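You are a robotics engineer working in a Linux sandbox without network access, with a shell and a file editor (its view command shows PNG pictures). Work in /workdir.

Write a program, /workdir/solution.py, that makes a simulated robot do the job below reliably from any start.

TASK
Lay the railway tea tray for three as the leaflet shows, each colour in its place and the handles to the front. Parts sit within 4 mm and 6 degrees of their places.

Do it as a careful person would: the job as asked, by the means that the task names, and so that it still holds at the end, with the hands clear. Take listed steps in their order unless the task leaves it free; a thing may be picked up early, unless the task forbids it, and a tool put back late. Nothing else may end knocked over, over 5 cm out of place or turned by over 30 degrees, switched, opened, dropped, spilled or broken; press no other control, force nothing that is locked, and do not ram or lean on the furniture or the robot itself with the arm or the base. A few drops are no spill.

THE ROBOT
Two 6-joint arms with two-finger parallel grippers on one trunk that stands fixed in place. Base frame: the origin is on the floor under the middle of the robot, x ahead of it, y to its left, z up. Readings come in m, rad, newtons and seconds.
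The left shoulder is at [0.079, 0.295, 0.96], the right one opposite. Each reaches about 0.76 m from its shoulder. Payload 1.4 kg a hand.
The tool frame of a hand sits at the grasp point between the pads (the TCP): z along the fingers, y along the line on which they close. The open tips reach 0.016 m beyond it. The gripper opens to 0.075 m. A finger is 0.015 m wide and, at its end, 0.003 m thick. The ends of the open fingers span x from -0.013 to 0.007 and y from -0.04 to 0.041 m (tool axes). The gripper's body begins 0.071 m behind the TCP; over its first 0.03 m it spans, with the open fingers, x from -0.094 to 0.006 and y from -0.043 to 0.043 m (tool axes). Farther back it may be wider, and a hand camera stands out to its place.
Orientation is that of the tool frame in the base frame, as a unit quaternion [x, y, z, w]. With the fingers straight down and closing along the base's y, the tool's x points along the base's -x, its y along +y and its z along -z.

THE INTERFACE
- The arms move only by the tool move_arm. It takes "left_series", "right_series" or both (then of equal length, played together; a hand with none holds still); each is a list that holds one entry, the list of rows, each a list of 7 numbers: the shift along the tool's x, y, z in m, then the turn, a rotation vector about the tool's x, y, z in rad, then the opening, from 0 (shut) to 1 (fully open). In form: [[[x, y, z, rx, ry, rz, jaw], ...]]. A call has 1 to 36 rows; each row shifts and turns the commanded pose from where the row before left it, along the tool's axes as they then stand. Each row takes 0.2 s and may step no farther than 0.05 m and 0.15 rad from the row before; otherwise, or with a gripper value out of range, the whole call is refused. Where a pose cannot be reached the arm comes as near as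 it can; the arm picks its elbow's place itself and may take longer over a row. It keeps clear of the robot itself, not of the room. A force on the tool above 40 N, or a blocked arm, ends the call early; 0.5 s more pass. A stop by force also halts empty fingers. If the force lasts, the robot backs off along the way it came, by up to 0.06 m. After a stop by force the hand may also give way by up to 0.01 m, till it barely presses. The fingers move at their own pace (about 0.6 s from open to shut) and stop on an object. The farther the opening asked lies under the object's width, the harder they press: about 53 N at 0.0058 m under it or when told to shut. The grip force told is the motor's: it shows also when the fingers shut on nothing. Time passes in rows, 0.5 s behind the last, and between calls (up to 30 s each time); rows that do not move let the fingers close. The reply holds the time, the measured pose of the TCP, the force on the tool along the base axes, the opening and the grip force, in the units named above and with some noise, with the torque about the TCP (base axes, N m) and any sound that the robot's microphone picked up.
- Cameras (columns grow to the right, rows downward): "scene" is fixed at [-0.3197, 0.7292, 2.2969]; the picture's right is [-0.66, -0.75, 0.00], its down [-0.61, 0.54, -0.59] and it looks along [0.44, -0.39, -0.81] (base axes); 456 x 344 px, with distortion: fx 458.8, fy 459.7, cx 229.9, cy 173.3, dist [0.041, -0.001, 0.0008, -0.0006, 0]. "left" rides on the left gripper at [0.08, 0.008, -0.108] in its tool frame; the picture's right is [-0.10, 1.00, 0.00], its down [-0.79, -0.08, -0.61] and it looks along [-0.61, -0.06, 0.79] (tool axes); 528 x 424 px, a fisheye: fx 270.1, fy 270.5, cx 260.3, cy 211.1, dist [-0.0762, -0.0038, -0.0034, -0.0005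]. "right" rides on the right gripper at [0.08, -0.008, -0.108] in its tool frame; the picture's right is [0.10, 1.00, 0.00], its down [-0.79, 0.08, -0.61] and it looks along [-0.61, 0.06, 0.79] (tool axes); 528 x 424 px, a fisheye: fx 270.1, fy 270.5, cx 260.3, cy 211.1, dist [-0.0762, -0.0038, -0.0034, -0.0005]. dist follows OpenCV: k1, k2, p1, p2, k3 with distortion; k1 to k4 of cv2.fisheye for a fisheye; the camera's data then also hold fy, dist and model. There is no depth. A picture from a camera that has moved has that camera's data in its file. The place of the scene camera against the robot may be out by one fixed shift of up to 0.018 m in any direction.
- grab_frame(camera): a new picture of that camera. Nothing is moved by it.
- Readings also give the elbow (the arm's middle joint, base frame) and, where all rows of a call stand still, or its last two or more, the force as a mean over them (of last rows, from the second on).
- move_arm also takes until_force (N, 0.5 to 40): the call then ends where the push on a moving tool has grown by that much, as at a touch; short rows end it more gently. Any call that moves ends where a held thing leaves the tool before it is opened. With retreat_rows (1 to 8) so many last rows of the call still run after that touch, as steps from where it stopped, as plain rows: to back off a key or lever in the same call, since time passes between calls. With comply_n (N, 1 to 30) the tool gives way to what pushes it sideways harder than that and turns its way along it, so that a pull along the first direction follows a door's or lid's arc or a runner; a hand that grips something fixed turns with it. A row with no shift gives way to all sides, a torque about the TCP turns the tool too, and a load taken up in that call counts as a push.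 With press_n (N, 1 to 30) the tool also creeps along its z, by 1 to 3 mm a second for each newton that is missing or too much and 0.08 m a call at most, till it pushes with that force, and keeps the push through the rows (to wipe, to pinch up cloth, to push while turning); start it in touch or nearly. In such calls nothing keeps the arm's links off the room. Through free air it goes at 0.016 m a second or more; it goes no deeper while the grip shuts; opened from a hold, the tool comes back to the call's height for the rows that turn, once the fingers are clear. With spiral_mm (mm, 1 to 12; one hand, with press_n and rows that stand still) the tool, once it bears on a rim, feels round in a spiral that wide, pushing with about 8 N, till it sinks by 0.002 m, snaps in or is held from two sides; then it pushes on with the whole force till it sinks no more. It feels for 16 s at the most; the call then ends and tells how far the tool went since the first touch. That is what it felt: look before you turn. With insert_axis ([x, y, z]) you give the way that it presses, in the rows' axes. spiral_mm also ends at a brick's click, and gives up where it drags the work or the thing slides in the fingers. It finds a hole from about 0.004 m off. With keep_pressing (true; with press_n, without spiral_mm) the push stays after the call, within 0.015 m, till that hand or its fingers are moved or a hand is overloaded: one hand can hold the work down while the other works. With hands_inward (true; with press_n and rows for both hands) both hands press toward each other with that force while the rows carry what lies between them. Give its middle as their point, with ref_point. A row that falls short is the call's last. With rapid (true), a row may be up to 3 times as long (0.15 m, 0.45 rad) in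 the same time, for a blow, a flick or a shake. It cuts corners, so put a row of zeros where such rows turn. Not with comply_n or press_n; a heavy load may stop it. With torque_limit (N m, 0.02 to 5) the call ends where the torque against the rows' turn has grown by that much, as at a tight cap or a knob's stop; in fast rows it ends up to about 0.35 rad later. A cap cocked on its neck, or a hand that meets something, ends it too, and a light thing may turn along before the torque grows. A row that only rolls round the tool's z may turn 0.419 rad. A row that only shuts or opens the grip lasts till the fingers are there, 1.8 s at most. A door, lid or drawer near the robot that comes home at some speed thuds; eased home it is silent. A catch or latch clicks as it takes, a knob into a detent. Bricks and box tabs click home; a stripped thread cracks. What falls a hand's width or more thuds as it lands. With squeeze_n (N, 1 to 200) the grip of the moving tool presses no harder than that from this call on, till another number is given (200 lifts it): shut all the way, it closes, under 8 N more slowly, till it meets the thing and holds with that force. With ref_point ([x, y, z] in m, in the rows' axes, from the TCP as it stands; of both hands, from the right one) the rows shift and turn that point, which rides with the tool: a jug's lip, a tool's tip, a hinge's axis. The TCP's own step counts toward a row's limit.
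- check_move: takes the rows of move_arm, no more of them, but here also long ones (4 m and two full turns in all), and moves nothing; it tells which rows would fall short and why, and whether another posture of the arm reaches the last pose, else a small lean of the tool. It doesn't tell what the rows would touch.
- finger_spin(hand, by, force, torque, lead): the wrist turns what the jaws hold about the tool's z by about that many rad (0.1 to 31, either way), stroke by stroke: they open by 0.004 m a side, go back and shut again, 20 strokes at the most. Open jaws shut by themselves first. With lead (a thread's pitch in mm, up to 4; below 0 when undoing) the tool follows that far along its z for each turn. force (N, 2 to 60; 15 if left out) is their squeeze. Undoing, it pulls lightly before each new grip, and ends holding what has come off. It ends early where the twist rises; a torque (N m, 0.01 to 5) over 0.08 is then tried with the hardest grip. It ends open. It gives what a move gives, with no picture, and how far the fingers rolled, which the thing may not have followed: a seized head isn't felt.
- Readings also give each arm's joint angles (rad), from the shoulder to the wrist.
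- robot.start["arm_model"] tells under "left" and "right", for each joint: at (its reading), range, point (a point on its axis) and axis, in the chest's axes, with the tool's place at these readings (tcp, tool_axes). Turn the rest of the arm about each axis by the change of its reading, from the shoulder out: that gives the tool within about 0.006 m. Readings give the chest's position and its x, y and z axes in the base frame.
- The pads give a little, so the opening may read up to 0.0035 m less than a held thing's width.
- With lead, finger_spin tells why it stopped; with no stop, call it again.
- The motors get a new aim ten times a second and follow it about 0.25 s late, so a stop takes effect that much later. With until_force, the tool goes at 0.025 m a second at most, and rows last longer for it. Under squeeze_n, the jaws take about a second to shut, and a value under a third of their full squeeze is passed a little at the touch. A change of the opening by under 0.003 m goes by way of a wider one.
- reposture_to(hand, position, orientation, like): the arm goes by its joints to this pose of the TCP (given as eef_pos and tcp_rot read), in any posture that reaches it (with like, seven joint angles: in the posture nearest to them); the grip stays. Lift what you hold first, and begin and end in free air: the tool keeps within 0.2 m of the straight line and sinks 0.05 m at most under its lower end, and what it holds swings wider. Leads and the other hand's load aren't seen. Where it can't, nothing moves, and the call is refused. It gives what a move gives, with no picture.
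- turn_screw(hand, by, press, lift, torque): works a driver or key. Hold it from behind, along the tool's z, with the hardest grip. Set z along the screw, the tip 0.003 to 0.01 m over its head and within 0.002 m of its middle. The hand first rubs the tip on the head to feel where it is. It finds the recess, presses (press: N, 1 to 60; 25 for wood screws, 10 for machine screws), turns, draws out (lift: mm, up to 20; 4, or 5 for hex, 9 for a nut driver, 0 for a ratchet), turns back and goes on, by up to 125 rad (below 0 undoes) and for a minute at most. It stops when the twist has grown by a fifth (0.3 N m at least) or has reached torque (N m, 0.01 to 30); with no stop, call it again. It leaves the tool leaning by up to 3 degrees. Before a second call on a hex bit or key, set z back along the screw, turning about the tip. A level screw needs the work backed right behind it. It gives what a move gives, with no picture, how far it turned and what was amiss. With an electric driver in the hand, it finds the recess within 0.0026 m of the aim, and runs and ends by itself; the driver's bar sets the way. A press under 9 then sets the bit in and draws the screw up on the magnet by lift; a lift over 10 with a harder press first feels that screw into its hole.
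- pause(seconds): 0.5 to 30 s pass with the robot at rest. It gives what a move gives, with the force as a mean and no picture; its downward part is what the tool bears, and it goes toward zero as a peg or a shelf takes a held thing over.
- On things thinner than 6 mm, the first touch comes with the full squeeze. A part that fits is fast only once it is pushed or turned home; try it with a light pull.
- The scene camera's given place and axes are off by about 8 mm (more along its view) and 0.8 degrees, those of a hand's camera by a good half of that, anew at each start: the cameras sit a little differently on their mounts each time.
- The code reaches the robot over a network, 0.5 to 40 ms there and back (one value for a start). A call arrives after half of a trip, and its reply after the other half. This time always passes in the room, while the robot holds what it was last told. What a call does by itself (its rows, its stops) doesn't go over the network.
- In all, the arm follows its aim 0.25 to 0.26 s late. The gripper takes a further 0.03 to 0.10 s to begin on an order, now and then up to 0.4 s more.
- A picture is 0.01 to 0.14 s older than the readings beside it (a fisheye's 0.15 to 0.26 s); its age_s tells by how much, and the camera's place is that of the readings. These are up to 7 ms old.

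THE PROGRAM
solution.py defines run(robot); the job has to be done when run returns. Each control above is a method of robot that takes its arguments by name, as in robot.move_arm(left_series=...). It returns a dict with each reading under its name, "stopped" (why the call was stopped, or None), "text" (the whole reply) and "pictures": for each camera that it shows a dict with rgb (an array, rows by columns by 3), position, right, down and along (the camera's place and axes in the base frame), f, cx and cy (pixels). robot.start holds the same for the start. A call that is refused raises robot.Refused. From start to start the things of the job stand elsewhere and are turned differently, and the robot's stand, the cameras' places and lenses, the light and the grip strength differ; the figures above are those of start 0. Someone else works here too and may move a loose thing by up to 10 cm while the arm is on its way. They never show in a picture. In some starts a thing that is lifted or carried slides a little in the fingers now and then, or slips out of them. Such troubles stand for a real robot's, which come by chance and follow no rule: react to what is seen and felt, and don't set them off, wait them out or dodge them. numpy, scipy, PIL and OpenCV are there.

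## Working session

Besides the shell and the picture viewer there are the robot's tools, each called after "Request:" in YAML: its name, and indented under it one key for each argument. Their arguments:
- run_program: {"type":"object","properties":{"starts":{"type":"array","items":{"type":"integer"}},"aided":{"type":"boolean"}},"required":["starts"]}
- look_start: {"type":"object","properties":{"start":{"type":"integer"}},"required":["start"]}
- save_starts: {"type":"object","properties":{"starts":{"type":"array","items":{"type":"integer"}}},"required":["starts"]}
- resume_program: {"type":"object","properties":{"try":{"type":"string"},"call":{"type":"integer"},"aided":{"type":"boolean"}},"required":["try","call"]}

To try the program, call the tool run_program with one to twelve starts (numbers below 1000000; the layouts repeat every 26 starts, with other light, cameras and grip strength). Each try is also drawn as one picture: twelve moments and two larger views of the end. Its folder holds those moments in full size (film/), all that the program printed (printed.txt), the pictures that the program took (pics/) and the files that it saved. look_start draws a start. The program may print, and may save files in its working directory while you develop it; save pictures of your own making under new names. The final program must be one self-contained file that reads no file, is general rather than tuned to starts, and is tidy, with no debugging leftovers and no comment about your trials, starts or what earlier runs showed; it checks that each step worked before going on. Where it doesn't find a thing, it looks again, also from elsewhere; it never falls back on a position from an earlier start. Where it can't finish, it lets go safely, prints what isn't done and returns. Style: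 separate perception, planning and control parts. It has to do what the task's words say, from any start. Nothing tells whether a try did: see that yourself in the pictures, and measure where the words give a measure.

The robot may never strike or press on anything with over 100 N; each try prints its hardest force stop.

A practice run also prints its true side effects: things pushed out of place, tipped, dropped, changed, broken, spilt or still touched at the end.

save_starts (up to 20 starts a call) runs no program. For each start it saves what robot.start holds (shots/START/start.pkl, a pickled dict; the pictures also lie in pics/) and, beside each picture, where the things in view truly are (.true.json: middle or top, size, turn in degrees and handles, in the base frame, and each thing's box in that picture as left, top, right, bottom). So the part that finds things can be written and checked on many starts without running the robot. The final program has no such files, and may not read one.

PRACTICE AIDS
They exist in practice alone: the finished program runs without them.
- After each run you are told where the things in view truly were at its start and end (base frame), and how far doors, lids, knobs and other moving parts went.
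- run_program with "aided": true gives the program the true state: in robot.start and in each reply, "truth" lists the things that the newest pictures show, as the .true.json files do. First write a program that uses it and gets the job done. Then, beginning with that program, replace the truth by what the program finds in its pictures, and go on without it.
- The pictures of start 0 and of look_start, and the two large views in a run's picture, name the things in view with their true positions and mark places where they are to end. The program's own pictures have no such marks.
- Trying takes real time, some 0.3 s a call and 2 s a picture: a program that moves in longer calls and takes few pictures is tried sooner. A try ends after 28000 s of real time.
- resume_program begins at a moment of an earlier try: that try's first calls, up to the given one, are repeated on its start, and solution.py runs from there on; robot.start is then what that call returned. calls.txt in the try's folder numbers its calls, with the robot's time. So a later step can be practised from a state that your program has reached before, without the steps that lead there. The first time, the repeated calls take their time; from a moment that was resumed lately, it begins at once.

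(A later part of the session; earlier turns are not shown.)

```bash
cd /workdir && cat src/a_geometry.py src/b_things.py src/c_arm.py
```

```text
"""Lays the railway tea tray as its leaflet shows.

The hand cameras are first calibrated on the tray and on their own fingers.
Each part is then found, gripped, measured in the hand and lowered into its
seat, and the result is checked in a picture before the next part is fetched.

Parts of the file: geometry, the things of the job, the arm, perception,
planning, control and the job itself. Lengths are in m and angles in rad.
"""
import itertools
from dataclasses import dataclass, field
from functools import partial

import cv2
import numpy as np
from scipy.optimize import linear_sum_assignment
from scipy.spatial.transform import Rotation

# ---------------------------------------------------------------------------
# Geometry: poses are 4 x 4 matrices
# ---------------------------------------------------------------------------

X, Y, Z = np.eye(3)
DEG = np.pi / 180


def pose(position=(0, 0, 0), turn=(0, 0, 0)):
    """The pose with this position and this rotation vector."""
    result = np.eye(4)
    result[:3, :3] = cv2.Rodrigues(np.array(turn, float))[0]
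    result[:3, 3] = position
    return result


def turned(axis, angles):
    """The turn about an axis by one angle, or by each of many."""
    x, y, z = axis
    cross = np.array([[0, -z, y, 0], [z, 0, -x, 0], [-y, x, 0, 0], [0, 0, 0, 0]])
    angles = np.asarray(angles)[..., None, None]
    return np.eye(4) + np.sin(angles) * cross + (1 - np.cos(angles)) * (cross @ cross)


def inverse(frame):
    result = np.eye(4)
    result[:3, :3] = frame[:3, :3].T
    result[:3, 3] = -frame[:3, 3] @ frame[:3, :3]
    return result


def carry(frame, points):
    """Points given in a frame, expressed in that frame's parent."""
    return np.asarray(points) @ frame[:3, :3].T + frame[:3, 3]


def turn_of(frame):
    return Rotation.from_matrix(frame[:3, :3]).as_rotvec()


def yaw_of(frame):
    return np.arctan2(frame[1, 0] - frame[0, 1], frame[0, 0] + frame[1, 1])


def tilt_of(frame):
    return np.arccos(np.clip(frame[2, 2], -1, 1))


def upright(frame):
    return pose(frame[:3, 3], Z * yaw_of(frame))


def length(vectors):
    return np.linalg.norm(vectors, axis=-1)


def unit(vectors):
    return vectors / (length(vectors)[..., None] + 1e-12)


def wrapped(angle):
    return (angle + np.pi) % (2 * np.pi) - np.pi


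def between(start, end, share):
    """The pose that lies this share of the straight way from start to end."""
    result = start @ pose(turn=share * turn_of(inverse(start) @ end))
    result[:3, 3] += share * (end - start)[:3, 3]
    return result


def spokes(count):
    """Level unit vectors, evenly spread over a full turn."""
    angles = np.linspace(0, 2 * np.pi, count, endpoint=False)
    return np.stack([np.cos(angles), np.sin(angles), 0 * angles], axis=1)


# ---------------------------------------------------------------------------
# The things of the job. A thing's frame lies in the middle of its foot, z up.
# ---------------------------------------------------------------------------

TABLE_Z = 0.74
TABLE_BOUNDS = np.array([[-0.22, -0.66], [0.51, 0.66]])  # about the tray

TRAY_HALF = np.array([0.098, 0.1453])
TRAY_TOP, TRAY_BOTTOM, DECK, WELL_FLOOR = 0.0243, 0.0025, 0.017, 0.01
LABEL = np.array([[0.042, 0.0197, 0.018], [0.068, 0.11, 0.018]])
WELL_RADIUS = 0.029
WELLS = {"left": (-0.026, 0.092), "middle": (-0.026, 0.0), "right": (-0.026, -0.092), "back": (0.052, -0.046)}

LEAFLET_HALF = 0.21
LEAFLET_RISE = np.array([0.149, 0, 0.265])  # from the middle of its lower edge to that of the upper
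LEAFLET_DEPTH = 0.2


@dataclass(frozen=True)
class Paint:
    """A range of colours, measured against the table's colour; the hue is in degrees."""
    hue: float
    hue_width: float
    strength: tuple
    light: tuple = (0.08, 2.0)

    def covers(self, colour):
        red, green, blue = np.moveaxis(np.log(colour + 0.02), -1, 0)
        hue, strength = np.arctan2(blue - green, red - green), np.hypot(blue - green, red - green)
        light = colour.mean(axis=-1)
        return ((np.abs(wrapped(hue - self.hue * DEG)) <= self.hue_width * DEG)
                & (self.strength[0] <= strength) & (strength < self.strength[1])
                & (self.light[0] < light) & (light < self.light[1]))


RED, GREEN, BLACK = Paint(-2, 18, (0.4, 3)), Paint(-142, 25, (0.25, 3)), Paint(0, 180, (0, 0.25), (0.05, 0.45))
BRASS, COPPER = Paint(-78, 14, (0.4, 4)), Paint(-45, 15, (0.5, 3))
SILVER = Paint(112, 35, (0.045, 0.25), (0.3, 1.25))
PURPLE, SUGAR, TINT = Paint(50, 30, (0.1, 1.5)), Paint(-57, 14, (0.25, 0.9), (0.2, 1.2)), Paint(-170, 35, (0.04, 0.25))
WHITE, GREY = Paint(0, 180, (0, 0.15), (0.7, 3)), Paint(0, 180, (0, 0.2), (0.25, 0.85))
TEA, TABLE = Paint(0, 180, (0, 1), (0.05, 0.7)), Paint(0, 180, (0, 0.05), (0.65, 1.5))

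# Mixes of red, green and blue in which an edge may show.
ANY, BRIGHTER, REDDER = np.zeros(3), np.array([0.3, 0.5, 0.2]), np.array([1.0, 0, -1.0])
# Ways across a circular edge, as (outward, upward).
OUT, UP, DOWN = (1, 0), (0, 1), (0, -1)
# Arcs of a circle, by how squarely they face the eye.
NEAR, FAR, WHOLE = (0.1, 1), (-1, 0.1), (-1, 1)


def mm(*values):
    return np.array(values, float) / 1000


@dataclass(frozen=True, eq=False)
class Shape:
    """A turned part. Its profile, circles and handle are given as (radius, height)."""
    profile: np.ndarray
    circles: list  # each with its arc, the way across it and the mix of colours that rises that way
    grip: float  # the height at which it is held
    width: float  # between the fingers
    rest: float  # its height over the foot of what it is seated in
    sink: float  # how deep it goes into its seat
    play: float  # the gap all round its foot as it enters the seat
    handle: np.ndarray = field(default_factory=mm)  # stands out along x
    pattern: list = field(default_factory=list)  # the corners of dark patches on its wall
    opaque: bool = True

    @property
    def height(self):
        return self.profile[-1, 1]


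def all_round(corners, count):
    return [carry(turned(Z, (index + 0.5) * 2 * np.pi / count), corners) for index in range(count)]


PART_RADIUS, WIRE_RADIUS = 0.0295, 0.0028
POT = Shape(mm((27.8, 0), (27.8, 50.3)),
            [(mm(27.6, 0), NEAR, OUT, ANY), (mm(27.7, 50.3), FAR, OUT, ANY), (mm(24.5, 50.3), WHOLE, OUT, BRIGHTER),
             (mm(27.8, 42.2), NEAR, UP, BRIGHTER), (mm(27.8, 34.5), NEAR, DOWN, BRIGHTER)],
            grip=0.038, width=0.0555, rest=0, sink=DECK - WELL_FLOOR, play=0.001)
LID = Shape(mm((23, 0), (23, 8), (29.4, 9.8), (8, 15), (8.9, 29), (7.5, 30.9)),
            [(mm(29.5, 9.8), WHOLE, OUT, ANY), (mm(8, 15), NEAR, OUT, BRIGHTER), (mm(7.5, 30.9), FAR, OUT, BRIGHTER)],
            grip=0.028, width=0.017, rest=0.043, sink=0.008, play=0.0013)
HOLDER = Shape(mm((27.7, 0), (27.7, 8), (26.2, 14), (27.3, 17), (29.2, 54)),
               [(mm(27.7, 0.5), NEAR, OUT, ANY), (mm(29.2, 54), FAR, OUT, ANY), (mm(27.1, 54), NEAR, OUT, BRIGHTER),
                (mm(28.8, 45.9), NEAR, UP, BRIGHTER), (mm(28.8, 43.9), NEAR, DOWN, BRIGHTER),
                (mm(27.5, 20.4), NEAR, UP, BRIGHTER), (mm(27.5, 18.5), NEAR, DOWN, BRIGHTER)],
               grip=0.043, width=0.057, rest=0, sink=DECK - WELL_FLOOR, play=0.001,
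               handle=mm((32, 49.3), (48.7, 51.7), (54.7, 46.1), (52.1, 28.1), (47.6, 24.4), (31, 21.5)),
               pattern=all_round(mm((28.8, 0, 41.2), (27.8, 4.7, 32.1), (27.6, 0, 23), (27.8, -4.7, 32.1)), 12))
GLASS = Shape(mm((22.4, 0), (27.9, 91.3)),
              [(mm(22.3, 0), NEAR, OUT, ANY), (mm(27.1, 91.3), WHOLE, OUT, ANY)],
              grip=0.081, width=0.055, rest=0.009, sink=0.047, play=0.004, opaque=False)
INFUSER = Shape(mm((17.4, 0), (20.7, 40.3), (23.5, 55.1), (28.7, 55.1), (28.7, 66.4)),
                [(mm(17.5, 0), NEAR, OUT, ANY), (mm(28.7, 55.1), NEAR, OUT, ANY), (mm(28.7, 66.4), FAR, OUT, ANY),
                 (mm(21.8, 66.4), WHOLE, OUT, BRIGHTER), (mm(20.7, 40.3), NEAR, DOWN, BRIGHTER)],
                grip=0.06, width=0.0575, rest=0.0362, sink=0.056, play=0.006)


@dataclass(frozen=True, eq=False)
class Kind:
    name: str
    shape: Shape
    marks: list  # circles along which a paint shows


def holder(name, inside, outside):
    return Kind(f"{name} holder", HOLDER, [(mm(10, 56), inside), (mm(21, 56), inside), (mm(18, 15), outside)])


def infuser(name, paint):
    return Kind(f"{name} infuser", INFUSER, [(mm(25, 67), paint), (mm(10, 67), TEA)])


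SUGAR_POT = Kind("sugar pot", POT, [(mm(7, 46), SUGAR), (mm(26, 52), WHITE), (mm(28, 22), WHITE)])
POT_LID = Kind("lid", LID, [(mm(4, 24), PURPLE), (mm(21, 12), WHITE)])
TEA_GLASS = Kind("glass", GLASS, [(mm(20, 92), TINT), (mm(17, 40), TINT), (mm(15, 4), TINT)])
HOLDERS = {"left": holder("silver", SILVER, GREY), "middle": holder("brass", BRASS, BRASS),
           "right": holder("copper", COPPER, COPPER)}
INFUSERS = {"left": infuser("green", GREEN), "middle": infuser("black", BLACK), "right": infuser("red", RED)}


@dataclass(frozen=True, eq=False)
class Seat:
    """The place of a part: in a well of the tray, or in the part of another seat."""
    kind: Kind
    well: str
    below: "Seat" = None

    @property
    def name(self):
        return f"{self.kind.name} ({self.well} well)"

    @property
    def frame(self):
        """Its pose on the tray, turned so that a handle points to the front."""
        if self.below:
            return self.below.frame @ pose(Z * self.kind.shape.rest)
        return pose((*WELLS[self.well], WELL_FLOOR), Z * np.pi)


def leaflet_steps():
    pot = Seat(SUGAR_POT, "back")
    holders = [Seat(kind, well) for well, kind in HOLDERS.items()]
    glasses = [Seat(TEA_GLASS, seat.well, seat) for seat in holders]
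    infusers = [Seat(INFUSERS[seat.well], seat.well, seat) for seat in glasses]
    return [pot, Seat(POT_LID, "back", pot), *holders, *glasses, *infusers]


SEATS = leaflet_steps()


@dataclass(eq=False)
class Part:
    kind: Kind
    frame: np.ndarray = None  # where it was last seen
    missing: bool = True
    seat: Seat = None  # set once it has been seen to sit there

    @property
    def shape(self):
        return self.kind.shape

    @property
    def middle(self):
        return carry(self.frame, Z * self.shape.height / 2)


# ---------------------------------------------------------------------------
# The arm: kinematics, and how the real arm departs from them
# ---------------------------------------------------------------------------

SIDES = {"left": 1, "right": -1}
UPPER_ARM = 0.264
FOREARM = np.array([0.245, 0, 0.06])
STRAIGHT_ELBOW = -np.arctan2(FOREARM[0], FOREARM[2])
WRIST = 0.074
SHOULDER = 0.02
LINKS = [(0, 0, 0), SHOULDER * X, UPPER_ARM * Z, FOREARM, WRIST * X, (0, 0, 0)]
JOINT_AXES = [Z, Y, Y, Y, Z, X]
JOINT_LOW = np.array([-2.58, -1.535, -1.535, -1.535, -1.535, -2.059])
JOINT_HIGH = np.array([2.58, 2.059, 1.483, 1.535, 1.535, 2.059])
TOOL = pose((0.1663, 0, -0.044), Y * np.pi / 2)
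FULL_OPENING = 0.075
BACKLASH = np.array([0.0027, 0.0005, 0, 0.0002, 0.001, 0.001])


def arm_base(side):
    return np.array([0.06, 0.3 * SIDES[side], 0.96])


def tool_pose(side, joints):
    result = pose(arm_base(side))
    for link, axis, angles in zip(LINKS, JOINT_AXES, np.moveaxis(joints, -1, 0)):
        result = result @ pose(link) @ turned(axis, angles)
    return result @ TOOL


def joints_for(side, tools):
    """The joint angles for one or many tool poses; NaN where the arm is too short."""
    hand = tools @ inverse(TOOL)
    x, y, z = np.moveaxis(hand[..., :3, 3] - arm_base(side), -1, 0)
    swing = np.arctan2(y, x)
    cos, sin = np.cos(swing)[..., None], np.sin(swing)[..., None]
    ahead = cos * hand[..., 0, :3] + sin * hand[..., 1, :3]
    aside = cos * hand[..., 1, :3] - sin * hand[..., 0, :3]
    pitch = np.arctan2(-hand[..., 2, 0], ahead[..., 0])
    yaw = np.arcsin(np.clip(aside[..., 0], -1, 1))
    roll = np.arctan2(-aside[..., 2], aside[..., 1])
    out = np.hypot(x, y) - SHOULDER - WRIST * np.cos(pitch)
    up = z + WRIST * np.sin(pitch)
    fore = length(FOREARM)
    stretch = (out ** 2 + up ** 2 - UPPER_ARM ** 2 - fore ** 2) / (2 * UPPER_ARM * fore)
    bend = np.arccos(np.where(np.abs(stretch) <= 1, stretch, np.nan))
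    lift = np.arctan2(out, up) - np.arctan2(fore * np.sin(bend), UPPER_ARM + fore * stretch)
    elbow = bend + STRAIGHT_ELBOW
    return np.stack([swing, lift, elbow, pitch - lift - elbow, yaw, roll], axis=-1)


def camera_mount(side):
    """The hand camera's pose in the tool frame, as designed."""
    position = np.array([0.0798, 0.0077 * SIDES[side], -0.1078])
    along = unit(np.array([-0.6094, -0.0598 * SIDES[side], 0.7906]))
    right = unit(np.cross(along, Z))
    mount = pose(position)
    mount[:3, :3] = np.stack([right, np.cross(along, right), along], axis=1)
    return mount


class ArmErrors:
    """Turns what the motors read into where the tool and its camera really are.

    The values are the shift and turn of the camera on its mount, an offset for
    each joint, the shift and lean of the arm's base, and the sag of the wrist.
    """
    USUAL = np.array([0] * 6 + [0, 0.012, 0, 0, 0, 0] + [0, 0, -0.004, 0, -0.015, 0.004])
    SPREAD = np.array([0.006] * 3 + [0.012] * 3 + [0.008, 0.015, 0.015, 0.045, 0.03, 0.02]
                      + [0.01] * 3 + [0.004, 0.008, 0.004])

    def __init__(self, side, values=USUAL):
        self.side = side
        self.values = np.array(values, float)
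        shift, turn = self.values[:3], self.values[3:6]
        self.designed_mount = camera_mount(side)
        self.mount = pose(turn=turn) @ self.designed_mount
        self.mount[:3, 3] = self.designed_mount[:3, 3] + shift
        base = arm_base(side)
        self.footing = pose(base + self.values[12:15], [*self.values[15:17], 0]) @ pose(-base)

    def true_joints(self, joints, heading):
        """The angles of the links; heading tells which way each motor last turned."""
        result = joints + self.values[6:12] - BACKLASH * heading
        result[3] += self.values[17] * np.cos(joints[1:4].sum())
        return result

    def true_tool(self, joints, heading):
        return self.footing @ tool_pose(self.side, self.true_joints(joints, heading))

    def motor_joints(self, tools):
        """The readings at which the tool really has these poses, backlash aside."""
        result = joints_for(self.side, inverse(self.footing) @ tools) - self.values[6:12]
        result[..., 3] -= self.values[17] * np.cos(result[..., 1:4].sum(axis=-1))
        return result
```

```bash
cd /workdir && cat src/m_control.py src/p_job.py
```

```text
# ---------------------------------------------------------------------------
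# Control: moving one hand to true poses despite soft, sticking joints
# ---------------------------------------------------------------------------

class Setback(Exception):
    """A step did not go as planned."""


class Friction:
    """A Kalman filter on how far each joint trails its command.

    The values are each joint's sag, and the half width of the band in which it
    sticks. The strain, from -1 to 1, tells where in that band the command lies.
    """
    USUAL = np.array([0, -4, -2, -1, 0, 0] + [4, 14, 8, 7, 5, 5]) / 1000
    SPREAD = np.array([1.5, 5, 5, 4, 2.5, 2] + [1.2, 3, 2, 2, 1.5, 1.5]) / 1000
    DRIFT = np.array([1.2, 2, 2.5, 2.5, 1.5, 1] + [0] * 6) / 1000  # from one move to the next
    NOISE = np.array([0.015, 0.015, 0.015, 0.0005])  # of the tool's three axes and its position

    def __init__(self):
        self.values, self.covariance = self.USUAL.copy(), np.diag(self.SPREAD ** 2)
        self.strain = np.zeros(6)

    @property
    def lag(self):
        return self.values[:6] + self.strain * self.values[6:]

    def forget(self, share):
        kept = (1 - share) ** np.repeat([1, 0.2], 6)
        self.values = self.USUAL + kept * (self.values - self.USUAL)
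        self.covariance = np.outer(kept, kept) * self.covariance + np.diag((1 - kept ** 2) * self.SPREAD ** 2)

    def turn(self, change):
        self.strain = np.clip(self.strain + change / 0.002, -1, 1)
        self.forget(1 - np.exp(-np.abs(change).max()))

    def learn(self, side, command, joints, tip):
        tips = tool_pose(side, joints + 1e-5 * np.eye(7, 6)) @ pose(tip)
        slopes = ((tips[:6] - tips[6]) / self.NOISE).reshape(6, -1) / 1e-5
        effect = np.hstack([np.eye(6), np.diag(self.strain)])
        covariance = self.covariance + np.diag(self.DRIFT ** 2)
        gain = covariance @ effect.T @ np.linalg.inv(effect @ covariance @ effect.T
                                                     + np.linalg.inv(slopes @ slopes.T + np.eye(6)))
        self.values = self.values + gain @ (command - joints - self.lag)
        self.covariance = covariance - gain @ effect @ covariance


class Hand:
    ROW_SHIFT, ROW_TURN, MOST_ROWS = 0.045, 0.14, 36

    def __init__(self, robot, side, calibration):
        self.robot, self.side, self.calibration = robot, side, calibration
        self.lens = Fisheye(robot.start["pictures"][side])
        self.joints, self.heading = None, np.zeros(6)
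        self.read(robot.start)
        self.command = self.joints.copy()
        self.aim = self.tool
        self.jaw = 1.0
        self.friction = Friction()
        self.tip = np.zeros(3)  # the point of the tool frame that has to be placed well

    @property
    def errors(self):
        return self.calibration.errors[self.side]

    @property
    def tool(self):
        """Where the tool really is."""
        return self.errors.true_tool(self.joints, self.heading)

    def read(self, reply):
        self.position = np.array(reply[f"{self.side}_eef_pos"])
        self.angles = list(reply[f"{self.side}_joint angles"])
        self.opening = reply[f"{self.side}_opening"]
        self.force = np.array(reply.get(f"{self.side}_mean force", reply[f"{self.side}_wrist_force"]))
        joints = joints_for(self.side, pose(self.position, Rotation.from_quat(reply[f"{self.side}_tcp_rot"]).as_rotvec()))
        if np.isnan(joints).any():
            angles = np.delete(self.angles, 2) - np.array([0, 0, 1, 0, 1, 0]) * np.pi / 2
            joints = angles * np.where([1, 0, 0, 0, 1, 1], SIDES[self.side] * np.array([-1, 1, 1, 1, 1, -1]), 1)
        if self.joints is not None:
            self.heading = np.clip(self.heading + (joints - self.joints) / np.maximum(BACKLASH, 0.002), -1, 1)
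        self.joints = joints

    def look(self):
        picture = self.robot.grab_frame(camera=self.side)["pictures"][self.side]
        read = pose(self.position)
        axes = np.stack([picture["right"], picture["down"], picture["along"]], axis=1)
        read[:3, :3] = axes @ self.errors.designed_mount[:3, :3].T
        joints = joints_for(self.side, read)
        joints = self.joints if np.isnan(joints).any() else joints
        return View(picture["rgb"], self.lens, self.errors, joints, self.heading, self.opening)

    def send(self, commands, rest=1, **options):
        """Runs through these joint commands, then stands still for some rows."""
        rows, last = [], tool_pose(self.side, self.command)
        for command in commands:
            goal = tool_pose(self.side, command)
            whole = inverse(last) @ goal
            count = int(max(length(whole[:3, 3]) / self.ROW_SHIFT, length(turn_of(whole)) / self.ROW_TURN)) + 1
            for stop in [between(last, goal, (index + 1) / count) for index in range(count)]:
                step, last = inverse(last) @ stop, stop
                rows.append([*step[:3, 3].tolist(), *turn_of(step).tolist(), self.jaw])
            self.command = command
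        rows += [[0.0] * 6 + [self.jaw]] * rest
        for first in range(0, len(rows), self.MOST_ROWS):
            reply = self.robot.move_arm(**{f"{self.side}_series": [rows[first:first + self.MOST_ROWS]]}, **options)
            self.read(reply)
            trouble = reply["stopped"] or ("out of reach" if "out of reach" in reply["text"] else None)
            if trouble:
                self.command, self.aim = self.joints.copy(), self.tool
                raise Setback(f"the {self.side} arm stopped: {trouble}")

    def anchor(self):
        """Gives the arm its command as an absolute pose, since rows count from a command that a stop alters."""
        goal = tool_pose(self.side, self.command)
        self.read(self.robot.reposture_to(hand=self.side, position=goal[:3, 3].tolist(), like=self.angles,
                                          orientation=Rotation.from_matrix(goal[:3, :3]).as_quat().tolist()))

    def follow(self, tools, free=True, **options):
        """Moves through true tool poses, leading each joint by its lag; a free move ends out of touch."""
        path, friction = self.errors.motor_joints(np.array(tools)), self.friction
        if not within_range(path, -0.1).all():
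            raise Setback(f"a pose is out of the {self.side} arm's reach")
        commands, last = [], self.command - friction.lag - BACKLASH * friction.strain
        for joints in path:
            friction.turn(joints - last)
            last = joints
            commands.append(np.clip(joints + BACKLASH * friction.strain + friction.lag, JOINT_LOW, JOINT_HIGH))
        self.aim = tools[-1]
        self.send(commands, **options)
        if free:
            friction.learn(self.side, self.command, self.joints + BACKLASH * (friction.strain - self.heading), self.tip)

    def glide(self, goal, step=0.02, **options):
        """Moves along a straight line."""
        self.follow(straight_path(self.aim, goal, step), **options)

    @property
    def miss(self):
        """How far the tip is from where it is meant to be."""
        return carry(self.tool, self.tip) - carry(self.aim, self.tip)

    def settle(self, level=0.0008, height=0.0015, tries=8):
        """Works off what friction left of the last move."""
        for _ in range(tries):
            if length(self.miss[:2]) < level and abs(self.miss[2]) < height:
                break
            self.follow([self.aim])

    def grip(self, opening, **options):
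        self.jaw = float(np.clip(opening / FULL_OPENING, 0, 1))
        self.friction.forget(0.7)
        self.send([], rest=3, **options)


# ---------------------------------------------------------------------------
# The job
# ---------------------------------------------------------------------------

class Job:
    # Radius, swing, height, twist and lean of the hand for the first pictures.
    SURVEY = [(0.25, 10, 1.0, 0, 0), (0.27, -25, 1.0, 0, 0), (0.33, -58, 1.02, 25, 8), (0.38, -30, 1.05, 0, 25),
              (0.42, -8, 1.06, 0, 35), (0.45, 6, 1.02, 0, 25), (0.43, 28, 1.02, -10, 22)]
    ATTEMPTS = 3

    def __init__(self, robot):
        self.calibration = Calibration()
        self.hands = {side: Hand(robot, side, self.calibration) for side in SIDES}
        self.scene = Scene(self.calibration)
        self.hand = self.hands["left"]  # the one that is at work; the other is parked
        self.held, self.in_hand = None, None

    # Moving about

    def use(self, side):
        if side != self.hand.side:
            self.park()
            self.hand = self.hands[side]

    def park(self):
        self.travel(polar_pose(self.hand.side, *PARKED))

    def travel(self, goal):
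        load = self.in_hand[:3, 3] if self.held else None
        path = route(self.hand.errors, self.hand.aim, goal, Obstacles(self.scene, but=[self.held]), load)
        if path is None:
            raise Setback(f"the {self.hand.side} hand has no clear way")
        self.hand.follow(path, rest=2)

    def rise(self, straight):
        """Goes up by so much, and on to the height at which it is safe to travel."""
        hand = self.hand
        clear = lifted(hand.aim, straight)
        above = perch(hand.errors, clear, CRUISE + (self.held.shape.grip if self.held else 0.02))
        hand.follow(straight_path(hand.aim, clear, 0.012) + straight_path(clear, above, 0.025), rest=2)

    # Looking

    def look(self):
        view = self.hand.look()
        if self.held:
            self.held.frame = view.tool @ self.in_hand
        self.scene.check(view, self.held)
        return view

    def survey(self):
        """Takes pictures of the whole table, calibrates the arms and finds the things."""
        calibration, scene = self.calibration, self.scene

        def look_from(hand, *polar):
            hand.follow(swing_path(hand.side, hand.aim, polar_pose(hand.side, *polar)), rest=2)
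            return hand.look()

        first = {side: look_from(hand, *PARKED) for side, hand in self.hands.items()}
        for side, hand in self.hands.items():
            hand.anchor()
            views = [first[side], *(look_from(hand, *polar) for polar in self.SURVEY)]
            hand.follow(swing_path(side, hand.aim, polar_pose(side, *PARKED)))
            calibration.sight_fingers(views)
            scene.survey += views
        calibration.tray = search_tray(scene.survey)
        if calibration.tray is None or not sum(calibration.sight_tray(view, rough=True) for view in scene.survey):
            raise Setback("the tray is not to be seen")
        calibration.solve()
        for side, hand in self.hands.items():
            swing = bearing(side, scene.tray[:3, 3]) / DEG * SIDES[side]
            radius = min(length((scene.tray[:3, 3] - arm_base(side))[:2]), 0.52)
            for polar in ((radius - 0.04, swing + 15, 0.93, -55, 20), (radius, swing, 0.92, 0, 30),
                          (radius - 0.05, swing - 10, 0.95, 45, 18)):
                scene.survey.append(look_from(hand, *polar))
                calibration.sight_tray(scene.survey[-1])
            hand.follow(swing_path(side, hand.aim, polar_pose(side, *PARKED)))
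        calibration.solve()
        for view in scene.survey:
            view.place(calibration.errors[view.side])
        behind = carry(scene.tray, [0.23, 0, 0.13]) + spokes(12)[:, ::-1] * [0, 0.2, 0.12]
        scene.leaflet = search_leaflet(sorted(scene.survey, key=lambda view: -view.colours_at(behind)[1].sum())[:5], scene.tray)
        scene.search(scene.survey)

    def look_at(self, place, side=None, choice=0):
        obstacles = Obstacles(self.scene)
        options = [(cost + (name != self.hand.side) / 2, name, tool) for name in ([side] if side else SIDES)
                   for cost, tool in viewpoints(self.calibration.errors[name], place, obstacles)]
        if not options:
            return None
        _, side, tool = sorted(options, key=lambda option: option[0])[choice % len(options)]
        self.use(side)
        self.travel(tool)
        return self.look()

    def find(self, part, thorough):
        """Looks for a missing part: first about where it was, then all over the table."""
        rounds = []
        if part.frame is not None:
            last = np.array([*part.middle[:2], TABLE_Z + 0.03])
            rounds += [[last], last + spokes(4) * 0.08]
        if thorough:
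            rounds += self.scene.ground(0.22, margin=0.1)[:, :3].tolist()
        views = []
        for places in rounds:
            if part.missing:
                views += filter(None, (self.look_at(np.array(place)) for place in places))
                self.scene.search(views[-8:])
        if part.missing:
            part.frame = None

    # Taking and putting

    def take(self, part, transfer):
        self.use(transfer.side)
        hand, shape = self.hand, part.shape
        self.look_at(part.middle, transfer.side)
        if part.missing:
            raise Setback(f"the {part.kind.name} is no longer where it was")
        over = shape.height - shape.grip + 0.032
        hover = lifted(upright(part.frame) @ transfer.grip, over)
        self.travel(perch(hand.errors, hover, CRUISE + 0.02))
        hand.glide(hover, rest=2)
        grip = self.aim_at(part, transfer)
        hand.glide(lifted(grip, over - 0.005))
        hand.glide(grip, 0.008, until_force=20)
        grip = self.aim_at(part, transfer)
        hand.glide(grip)
        hand.settle(level=0.0012, tries=3)
        hand.grip(0, squeeze_n=SQUEEZE)
        log('opening', hand.opening * 1e3, hand.miss((0, 0, 0)) * 1e3)
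        if abs(hand.opening - shape.width) > 0.004:
            raise Setback(f"the fingers did not close on the {part.kind.name}")
        self.held, self.in_hand = part, inverse(transfer.grip)
        self.measure_held()
        self.rise(0.03 if part.frame[2, 3] < TABLE_Z + 0.005 else shape.sink + 0.02)
        self.measure_held()

    def aim_at(self, part, transfer):
        """Looks at a part from close by, and gives the tool's pose for gripping it."""
        view = self.look()
        fit = self.scene.fit_standing([view], part, part.frame, 0.004, 0.003, 0.02)
        log('aim', (fit.frame - part.frame)[:3, 3] * 1e3, 'share %.2f' % fit.share, np.array(likeness([view], part.kind, fit.frame, [])) * 100)
        if part.missing or fit.share < 0.4:
            part.missing = True
            raise Setback(f"the {part.kind.name} is no longer where it was")
        part.frame = fit.frame
        return upright(fit.frame) @ transfer.grip

    def measure_held(self):
        """Takes a picture and finds how the held part lies in the fingers."""
        part, view = self.held, self.look()
        if abs(self.hand.opening - part.shape.width) > 0.008:
            raise Setback(f"the {part.kind.name} has slipped out of the fingers")
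        axes, pivot = self.in_hand[:3, :3], inverse(self.in_hand)[:3, 3]
        turns = [axes[0] * 0.02, axes[1] * 0.08, axes[2] * 0.02, Z * 0.05 * (part.shape is HOLDER)]
        freedom = np.array([[*axis * shift, 0, 0, 0] for axis, shift in zip(axes, mm(3, 0.5, 3))]
                           + [[*np.cross(pivot, turn), *turn] for turn in turns]).T
        fit = self.scene.fit_part([view], part, part.frame, freedom, (10, 6, 4, 3, 2, 2))
        log('held', (inverse(view.tool) @ fit.frame)[:3, 3] * 1e3, 'change', (fit.frame - part.frame)[:3, 3] * 1e3, 'axis', fit.frame[:2, 2] / DEG, 'share %.2f' % fit.share)
        if fit.share > 0.35:
            part.frame, self.in_hand = fit.frame, inverse(view.tool) @ fit.frame
        return view

    def holding_at(self, frame):
        """The tool's pose that gives the held part this pose."""
        return frame @ inverse(self.in_hand)

    def bring(self, goal):
        """Carries the held part to above this pose."""
        self.travel(perch(self.hand.errors, self.holding_at(goal), CRUISE + self.held.shape.grip))
        return self.measure_held()

    def set_down(self, goal):
        hand = self.hand
        self.bring(goal)
        hand.glide(lifted(self.holding_at(goal), 0.012), rest=2)
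        self.measure_held()
        hand.glide(lifted(self.holding_at(goal), -0.0015), 0.003)
        self.let_go()

    def let_go(self):
        self.held.frame = self.hand.tool @ self.in_hand
        self.hand.grip(FULL_OPENING)
        self.held = None

    def insert(self, seat, goal):
        hand, shape, scene = self.hand, self.held.shape, self.scene
        if shape is LID:
            goal = pose((scene.seated(seat.below).frame - goal)[:3, 3] * [1, 1, 0]) @ goal
        self.bring(goal)
        stages = entry_stages(shape, unit(np.cross(hand.aim[:3, 1], Z)) @ goal[:3, :3])
        for attempt in range(6):
            hand.glide(lifted(self.holding_at(goal @ stages[0]), 0.012), 0.02 if attempt == 0 else 0.005, rest=2)
            view = self.measure_held()
            tray = scene.tray_in(view)
            if tray is None:
                raise Setback("the tray is not where it was")
            target = tray @ inverse(scene.tray) @ goal
            foot = self.in_hand[:3, 3]
            tools = [self.holding_at(target @ stage) for stage in stages]
            hand.glide(tools[0], 0.004)
            log('tray', (target - goal)[:3, 3] * 1e3, 'hover', hand.miss(foot) * 1e3)
            hand.settle(foot, level=max(0.0008, shape.play / 3))
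            m = hand.miss(foot)
            hand.follow([tool for ends in itertools.pairwise(tools) for tool in straight_path(*ends, shape.play * 1.2)], until_force=15)
            miss = carry(hand.tool, foot) - target[:3, 3]
            log('settled', m * 1e3, 'down', miss * 1e3, hand.force)
            if miss[2] > 0.002:
                hand.follow([hand.aim])
                log('home', (carry(hand.tool, foot) - target[:3, 3]) * 1e3, hand.force)
            view = self.measure_held()
            high = (self.held.frame - target)[2, 3] + tilt_of(self.held.frame) * shape.profile[0, 0]
            log('seen', (self.held.frame - target)[:3, 3] * 1e3, 'high %.1f' % (high * 1e3))
            if high < 0.0045:
                break
        self.let_go()

    def confirm(self, part, seat):
        """Looks whether a part that has been let go sits in its seat."""
        scene, view = self.scene, self.hand.look()
        fit = scene.fit_standing([view], part, part.frame, 0.003, 0.003, 0.04)
        tray = scene.tray_in(view)
        if fit.share < 0.35 or tray is None:
            part.missing = True
            raise Setback(f"the {part.kind.name} is not to be seen in its place")
        part.frame = scene.tray @ inverse(tray) @ fit.frame
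        off = inverse(scene.tray @ seat.frame) @ part.frame
        log('confirm', (part.frame - scene.tray @ seat.frame)[:3, 3] * 1e3, turn_of(off) / DEG, 'share %.2f' % fit.share)
        if length(off[:2, 3]) > 0.0045 or abs(off[2, 3]) > 0.005 or tilt_of(off) > 4 * DEG:
            raise Setback(f"the {part.kind.name} does not sit right")
        part.seat = seat

    def fill(self, seat):
        """Makes one move toward getting a part into this seat."""
        scene = self.scene
        parts = [part for part in scene.parts if part.kind is seat.kind and part.seat is None]
        for part in scene.parts:
            if part.missing:
                log('missing', part.kind.name)
                self.find(part, thorough=part in parts)
        plans = [(plan_transfer(scene, part, seat), part) for part in parts if not part.missing]
        if not plans:
            raise Setback(f"the {seat.kind.name} is not to be found")
        transfer, part = min(plans, key=lambda plan: plan[0].cost if plan[0] else np.inf)
        if transfer is None:
            raise Setback(f"the {seat.kind.name} cannot be reached")
        log('=====', seat.name, transfer.side, 'lean %.0f' % (np.arctan2(-transfer.grip[2, 0], -transfer.grip[2, 2]) / DEG), 'cost %.1f' % transfer.cost, transfer.final, part.frame[:2, 3] * 1e3, transfer.goal[:2, 3] * 1e3)
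        self.take(part, transfer)
        if transfer.final:
            self.insert(seat, transfer.goal)
        else:
            self.set_down(transfer.goal)
        self.hand.glide(lifted(self.hand.tool, 0.045), 0.012, rest=2)
        if transfer.final:
            self.confirm(part, seat)
        self.rise(0)

    def recover(self):
        if self.held:
            self.held.missing = True
            self.held = None
        self.hand.grip(FULL_OPENING)
        self.rise(0.03)
        self.hand.anchor()

    def run(self):
        self.survey()
        for seat in SEATS:
            for _ in range(self.ATTEMPTS):
                if self.scene.seated(seat) or (seat.below and not self.scene.seated(seat.below)):
                    break
                try:
                    self.fill(seat)
                except Setback as setback:
                    print(f"{seat.name}: {setback}")
                    self.recover()
        self.park()


SQUEEZE = 25


def run(robot):
    Job(robot).run()
```

```bash
cd /workdir && cat src/d_views.py src/e_calib.py
```

```text
# ---------------------------------------------------------------------------
# Perception: pictures, and fitting the outline of a known thing to them
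# ---------------------------------------------------------------------------

# Corners of a finger in the tool frame, y counted outward from its pad.
FINGER = np.array([(-54.8, 1, -52.1), (-4.4, 0, 15.3), (5.5, 0, 13.2), (6.3, 2.6, 12.4), (6.9, 7.3, -15.3),
                   (5.3, 25.4, -54.2), (7, 25, -72), (-70, 25, -75), (-70, 0, -75)]) / 1000


def sample(image, pixels):
    """The image's values at these (column, row) places; zero outside it."""
    places = np.nan_to_num(pixels, nan=-9).reshape(-1, 2).astype(np.float32)
    count = len(places)
    grid = np.pad(places, ((0, 256 - count % 256), (0, 0))).reshape(-1, 256, 2)
    values = cv2.remap(image, grid, None, cv2.INTER_LINEAR)
    return values.reshape(-1, *image.shape[2:])[:count].reshape(pixels.shape[:-1] + image.shape[2:])


class Fisheye:
    def __init__(self, picture):
        self.focal = np.array([picture["f"], picture["fy"]])
        self.centre = np.array([picture["cx"] + 0.5, picture["cy"] + 0.3])
        self.factors = [*picture["dist"][::-1], 1]
        rows, columns = picture["rgb"].shape[:2]
        flat = (np.dstack(np.meshgrid(range(columns), range(rows))) - self.centre) / self.focal
        angles = np.linspace(0, 1.4, 300)
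        angle = np.interp(length(flat), self.bent(angles), angles)[..., None]
        self.rays = np.dstack([unit(flat) * np.sin(angle), np.cos(angle)]).astype(np.float32)
        self.lit = angle[..., 0] < 1.085

    def bent(self, angle):
        return angle * np.polyval(self.factors, angle * angle)

    def pixels(self, points):
        across = np.hypot(points[..., 0], points[..., 1]) + 1e-12
        scale = self.bent(np.minimum(np.arctan2(across, points[..., 2]), 1.4)) / across
        return points[..., :2] * scale[..., None] * self.focal + self.centre


class View:
    """A hand camera's picture, with its colours given in parts of the table's colour."""

    def __init__(self, rgb, lens, errors, joints, heading, opening):
        self.lens, self.joints, self.heading, self.opening = lens, joints, heading, opening
        self.side = errors.side
        self.place(errors)
        smooth = cv2.GaussianBlur(rgb.astype(np.float32), (0, 0), 0.6)
        self.colour = smooth / self.table_colour(smooth)

    def place(self, errors):
        """Works out where the camera was, and which pixels the hand leaves clear."""
        self.tool = errors.true_tool(self.joints, self.heading)
        self.camera = self.tool @ errors.mount
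        self.eye = self.camera[:3, 3]
        hand = np.zeros(self.lens.lit.shape, np.uint8)
        body = [np.array(list(itertools.product((-0.06, 0.007), (y - 0.013, y + 0.013), (-0.068, -0.16))))
                for y in (-0.039, -0.013, 0.013, 0.039)]
        for corners in (self.finger(1), self.finger(-1), *body):
            ridges = np.linspace(corners[:, None], corners[None], 5).reshape(-1, 3)
            pixels = self.pixels(carry(self.tool, ridges)).round().astype(np.int32)
            cv2.fillConvexPoly(hand, cv2.convexHull(pixels), 1)
        clear = (self.lens.lit & (hand == 0)).astype(np.float32)
        self.clear = cv2.erode(clear, np.ones((5, 5)), borderValue=0)

    def finger(self, sign):
        return (FINGER + Y * self.opening / 2) * [1, sign, 1]

    def pixels(self, points):
        return self.lens.pixels(carry(inverse(self.camera), points))

    def colours_at(self, points):
        """The colours seen toward these points, and whether the hand leaves them clear."""
        pixels = self.pixels(points)
        return sample(self.colour, pixels), sample(self.clear, pixels) > 0.99

    def table_colour(self, rgb):
        rays = self.lens.rays[::4, ::4] @ self.camera[:3, :3].T
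        hits = self.eye + rays * (TABLE_Z - self.eye[2]) / np.minimum(rays[..., 2:], -1e-6)
        on_table = (np.abs(hits[..., :2] - [0.62, -0.05]) < [0.3, 0.6]).all(axis=-1)
        clear = self.clear[::4, ::4] > 0
        colours = rgb[::4, ::4][clear & on_table if (clear & on_table).sum() > 100 else clear]
        light = colours[:, 1] > 0.6 * np.percentile(colours[:, 1], 90)
        return np.maximum(np.median(colours[light], axis=0), 1) if light.any() else np.ones(3, "f4")


@dataclass
class Outline:
    """Points on a thing's edges, in the thing's frame."""
    points: np.ndarray
    along: np.ndarray  # the direction of the edge
    across: np.ndarray  # a direction that crosses it
    change: np.ndarray  # the mix of colours that rises that way; zeros if any change will do

    @staticmethod
    def of(pieces):
        pieces = [np.broadcast_arrays(*piece) for piece in pieces]
        return Outline(*(np.concatenate(column) for column in zip(*pieces)))

    def without(self, unwanted):
        return Outline(self.points[~unwanted], self.along[~unwanted], self.across[~unwanted], self.change[~unwanted])


@dataclass
class Fit:
    frame: np.ndarray
    information: np.ndarray  # what the edges tell of a shift and turn in the thing's frame
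    matched: float  # outline points that lie on an edge; faint edges count less
    shown: int  # outline points in view

    @property
    def share(self):
        return self.matched / max(self.shown, 1)


def straight_edge(start, end, across, change, spacing):
    count = max(2, int(length(end - start) / spacing))
    return np.linspace(start, end, count + 2)[1:-1], unit(end - start), across, change


def edge_strength(view, pixels, step, change):
    """How strong an edge shows between the pixels a step before and a step after these."""
    rise = sample(view.colour, pixels + step) - sample(view.colour, pixels - step)
    squares, brighter = np.einsum("...c,...c->...", rise, rise), rise @ np.full(3, 1 / 3, np.float32)
    strength = np.where(change.any(axis=-1), np.einsum("...c,...c->...", rise, change),
                        np.sqrt(np.abs(2.25 * squares - 5.75 * brighter ** 2)))  # hue counts more than light
    return strength * (sample(view.clear, pixels) > 0.99)


def edge_weight(strength):
    return strength / (np.abs(strength) + 0.1)


def nearest_edges(view, pixels, normals, change, reach):
    """How far along each normal the likeliest edge lies, in pixels, and a weight for it."""
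    steps = np.arange(-reach - 0.5, reach + 0.6, 0.5)
    strength = edge_strength(view, pixels[:, None] + normals[:, None] * steps[:, None], normals[:, None], change[:, None])
    before, peak, after = strength[:, :-2], strength[:, 1:-1], strength[:, 2:]
    weight = edge_weight(peak) * ((peak >= before) & (peak > after) & (peak > 0.018) & (before * after != 0))
    best = np.arange(len(pixels)), (weight / (1 + (steps[1:-1] / reach) ** 2)).argmax(axis=1)
    curve = np.minimum(before[best] - 2 * peak[best] + after[best], -1e-6)
    return steps[1:-1][best[1]] + np.clip((before[best] - after[best]) / curve, -1, 1) / 4, weight[best]


def outline_in(view, frame, outline):
    """An outline's pixels and normals, and how a small shift and turn of the thing move the pixels."""
    points = carry(frame, outline.points)
    pixels = view.pixels(points)
    flow = np.stack([view.pixels(points + 1e-5 * axis) - pixels for axis in frame[:3, :3].T], 2) / 1e-5
    normals = unit(np.einsum("nij,nj->ni", flow, outline.along)[:, ::-1] * [1, -1])
    normals *= np.where(np.einsum("ni,nij,nj->n", normals, flow, outline.across) < 0, -1, 1)[:, None]
    return pixels, normals, np.dstack([flow, np.cross(outline.points[:, None], flow)])


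def scan_outline(view, outline, frame, freedom):
    """The move, in parts of the freedom, that lays an outline on the strongest edges.

    Guesses are scattered over all likely moves, then ever closer round the best ones.
    """
    pixels, normals, flow = outline_in(view, frame, outline)
    dice = np.random.default_rng(0)
    best = np.zeros((1, freedom.shape[1]))
    for count, spread, span in ((1500, 1.3, 2.5), (800, 0.5, 2), (400, 0.2, 1.5), (300, 0.08, 1)):
        moves = np.vstack([best, np.resize(best, (count, best.shape[1])) + dice.normal(0, spread, (count, best.shape[1]))])
        places = pixels + np.moveaxis(flow @ freedom @ moves.T, -1, 0)
        worth = edge_weight(edge_strength(view, places, normals * span, outline.change)).sum(axis=1)
        best = moves[np.argsort(0.004 * len(pixels) * length(moves) ** 2 - worth)[:count // 50]]
    return best[0]


def fit_outline(views, outline_from, frame, freedom, reaches, guess=0.0):
    """Moves a thing till its outline lies on the edges in the pictures.

    outline_from(view, frame) gives the outline. The columns of freedom are the
    moves (shift and turn) that are to be expected, and guess is a mix of them to
    begin with. Edges are sought within each of the reaches, in pixels, in turn.
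    """
    moved = guess + np.zeros(freedom.shape[1])
    frame = frame @ pose(*np.split(freedom @ moved, 2))
    for reach in reaches:
        found = []
        for view in views:
            outline = outline_from(view, frame)
            pixels, normals, flow = outline_in(view, frame, outline)
            gaps, weights = nearest_edges(view, pixels, normals, outline.change, reach)
            shown = sample(view.clear, pixels) > 0.99
            found.append((np.einsum("ni,nij->nj", normals, flow)[shown], gaps[shown], weights[shown]))
        slopes, gaps, weights = (np.concatenate(column) for column in zip(*found))
        effect, misses = slopes @ freedom, gaps
        for width in np.geomspace(reach, max(0.6, reach / 5), 8):
            trust = weights / (1 + (misses / width) ** 2) ** 2 / width ** 2
            step = np.linalg.solve(effect.T * trust @ effect + np.eye(len(moved)),
                                   effect.T @ (trust * gaps) - moved)
            misses = gaps - effect @ step
        moved += step
        frame = frame @ pose(*np.split(freedom @ step, 2))
    matched = np.clip(weights * 4 - 0.8, 0, 1) @ (np.abs(misses) < 0.9)
    return Fit(frame, slopes.T * trust @ slopes, matched, len(gaps))


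# ---------------------------------------------------------------------------
# Perception: the tray and the fingers, and calibrating the arms on them
# ---------------------------------------------------------------------------

def tray_outline(view, frame):
    eye = carry(inverse(frame), view.eye)
    pieces = []
    for axis, sign in itertools.product((0, 1), (1, -1)):
        out, along = sign * np.eye(3)[axis], np.eye(3)[1 - axis]
        beyond = eye @ out - TRAY_HALF[axis]
        if abs(beyond) > 0.01:
            middle = out * TRAY_HALF[axis] + Z * (TRAY_BOTTOM if beyond > 0 else TRAY_TOP)
            half = along * TRAY_HALF[1 - axis]
            pieces.append(straight_edge(middle - half, middle + half, out, BRIGHTER, 0.008))
        extent = (LABEL[1] - LABEL[0]) / 2
        middle, half = LABEL.mean(axis=0) + out * extent, along * extent
        pieces.append(straight_edge(middle - half, middle + half, -out, BRIGHTER, 0.006))
    outward = spokes(32)
    for well in WELLS.values():
        rim = [*well, DECK] + outward * WELL_RADIUS
        facing = (unit(eye - rim) * outward).sum(axis=1)
        for arc, change in ((facing > 0.12, REDDER), (facing < -0.12, X)):
            pieces.append((rim[arc], np.cross(Z, outward[arc]), outward[arc], change))
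    return Outline.of(pieces)


def finger_outline(view, _frame):
    pieces = []
    for sign in (1, -1):
        corners = view.finger(sign)
        for first, across, spacing in ((0, -sign * Y, 0.004), (2, Z, 0.001),
                                       (3, sign * Y, 0.002), (4, sign * Y, 0.004)):
            pieces.append(straight_edge(corners[first], corners[first + 1], across, BRIGHTER, spacing))
    return Outline.of(pieces)


def search_tray(views):
    """The tray's rough pose: a wood-coloured oblong with table all round it, or None."""
    cell = 0.005
    x, y = np.meshgrid(np.arange(0.1, 0.95, cell), np.arange(-0.65, 0.65, cell), indexing="ij")
    wood = np.zeros(x.shape, np.float32)
    for view in views:
        pixels = view.pixels(np.dstack([x, y, 0 * x + TABLE_Z + DECK]))
        red, green, _ = np.moveaxis(sample(view.colour, pixels), -1, 0)
        wood += np.where((green < 0.55) & (red > 1.1 * green), 1, -1) * sample(view.clear, pixels)
    offsets = np.dstack([*np.meshgrid(*[np.arange(-42, 43) * cell] * 2, indexing="ij"), np.zeros((85, 85))])
    best, frame = 0.25, None
    for yaw in np.arange(-40, 41, 5) * DEG:
        outside = (np.abs(carry(turned(Z, -yaw), offsets)[..., :2]) - TRAY_HALF).max(axis=-1)
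        pattern = (outside < 0) * 1.0 - ((outside > 0.008) & (outside < 0.035))
        score = cv2.filter2D(np.clip(wood, -1, 1), -1, pattern / np.abs(pattern).sum())
        at = np.unravel_index(score.argmax(), score.shape)
        if score[at] > best:
            best, frame = score[at], pose((x[at], y[at], TABLE_Z), Z * yaw)
    return frame


class Calibration:
    """The errors of both arms and the pose of the tray, from all sightings so far."""
    TRAY_NOISE = np.array([0.0005] * 3 + [0.0015] * 3)
    FINGER_NOISE = np.array([0.0003] * 3 + [0.003] * 3)

    def __init__(self):
        self.errors = {side: ArmErrors(side) for side in SIDES}
        self.tray = None
        self.tray_sightings = []
        self.finger_sightings = {}

    @staticmethod
    def whitener(fit, noise):
        covariance = np.linalg.inv(fit.information + np.eye(6)) + np.diag(noise ** 2)
        return np.linalg.inv(np.linalg.cholesky(covariance))

    def sight_fingers(self, views):
        """Finds a hand's open fingers in several of its pictures."""
        first = views[0]
        for view in views:
            view.camera, view.clear = first.camera, view.lens.lit.astype(np.float32)
        fit = fit_outline(views, finger_outline, first.tool, np.diag([0.008] * 3 + [0.012] * 3),
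                          (30, 20, 12, 6, 3, 2, 2))
        if fit.share > 0.25:
            self.finger_sightings[first.side] = (inverse(first.camera) @ fit.frame,
                                                 self.whitener(fit, self.FINGER_NOISE))
            self.solve()
        for view in views:
            view.place(self.errors[view.side])
        return fit.share > 0.25

    def sight_tray(self, view, rough=False):
        reaches = (30, 20, 12, 6, 3, 2, 2) if rough else (6, 3, 2, 2)
        fit = fit_outline([view], tray_outline, self.tray, np.diag([0.02] * 3 + [0.06] * 3), reaches)
        good = fit.matched > 80 and fit.share > 0.5
        if good:
            self.tray_sightings.append((view.side, view.joints, view.heading, inverse(view.camera) @ fit.frame,
                                        self.whitener(fit, self.TRAY_NOISE)))
        return good

    def unpack(self, values):
        errors = {side: ArmErrors(side, part) for side, part in zip(SIDES, np.split(values[3:], 2))}
        return errors, pose((*values[:2], TABLE_Z), Z * values[2])

    def misfits(self, values):
        errors, tray = self.unpack(values)
        gaps = [(errors[side].mount @ seen, whitener) for side, (seen, whitener) in self.finger_sightings.items()]
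        for side, joints, heading, seen, whitener in self.tray_sightings:
            camera = errors[side].true_tool(joints, heading) @ errors[side].mount
            gaps.append((inverse(tray) @ camera @ seen, whitener))
        return np.array([whitener @ np.r_[gap[:3, 3], turn_of(gap)] for gap, whitener in gaps])

    def solve(self):
        tray = np.eye(4) if self.tray is None else self.tray
        values = np.concatenate([tray[:2, 3], [yaw_of(tray)], *(self.errors[side].values for side in SIDES)])
        usual = np.r_[values[:3], ArmErrors.USUAL, ArmErrors.USUAL]
        spread = np.r_[0.1, 0.1, 0.3, ArmErrors.SPREAD, ArmErrors.SPREAD]
        for width in (1000, 20, 6):
            misfits = self.misfits(values)
            trust = np.repeat(1 / (1 + (length(misfits) / width) ** 2), 6)
            effect = np.array([(self.misfits(values + step) - misfits).ravel() for step in np.diag(spread) * 1e-4]) / 1e-4
            values = values - spread * np.linalg.solve(effect * trust @ effect.T + np.eye(len(values)),
                                                       effect @ (trust * misfits.ravel()) + (values - usual) / spread)
        self.errors, tray = self.unpack(values)
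        if self.tray is not None:
            self.tray = tray
```

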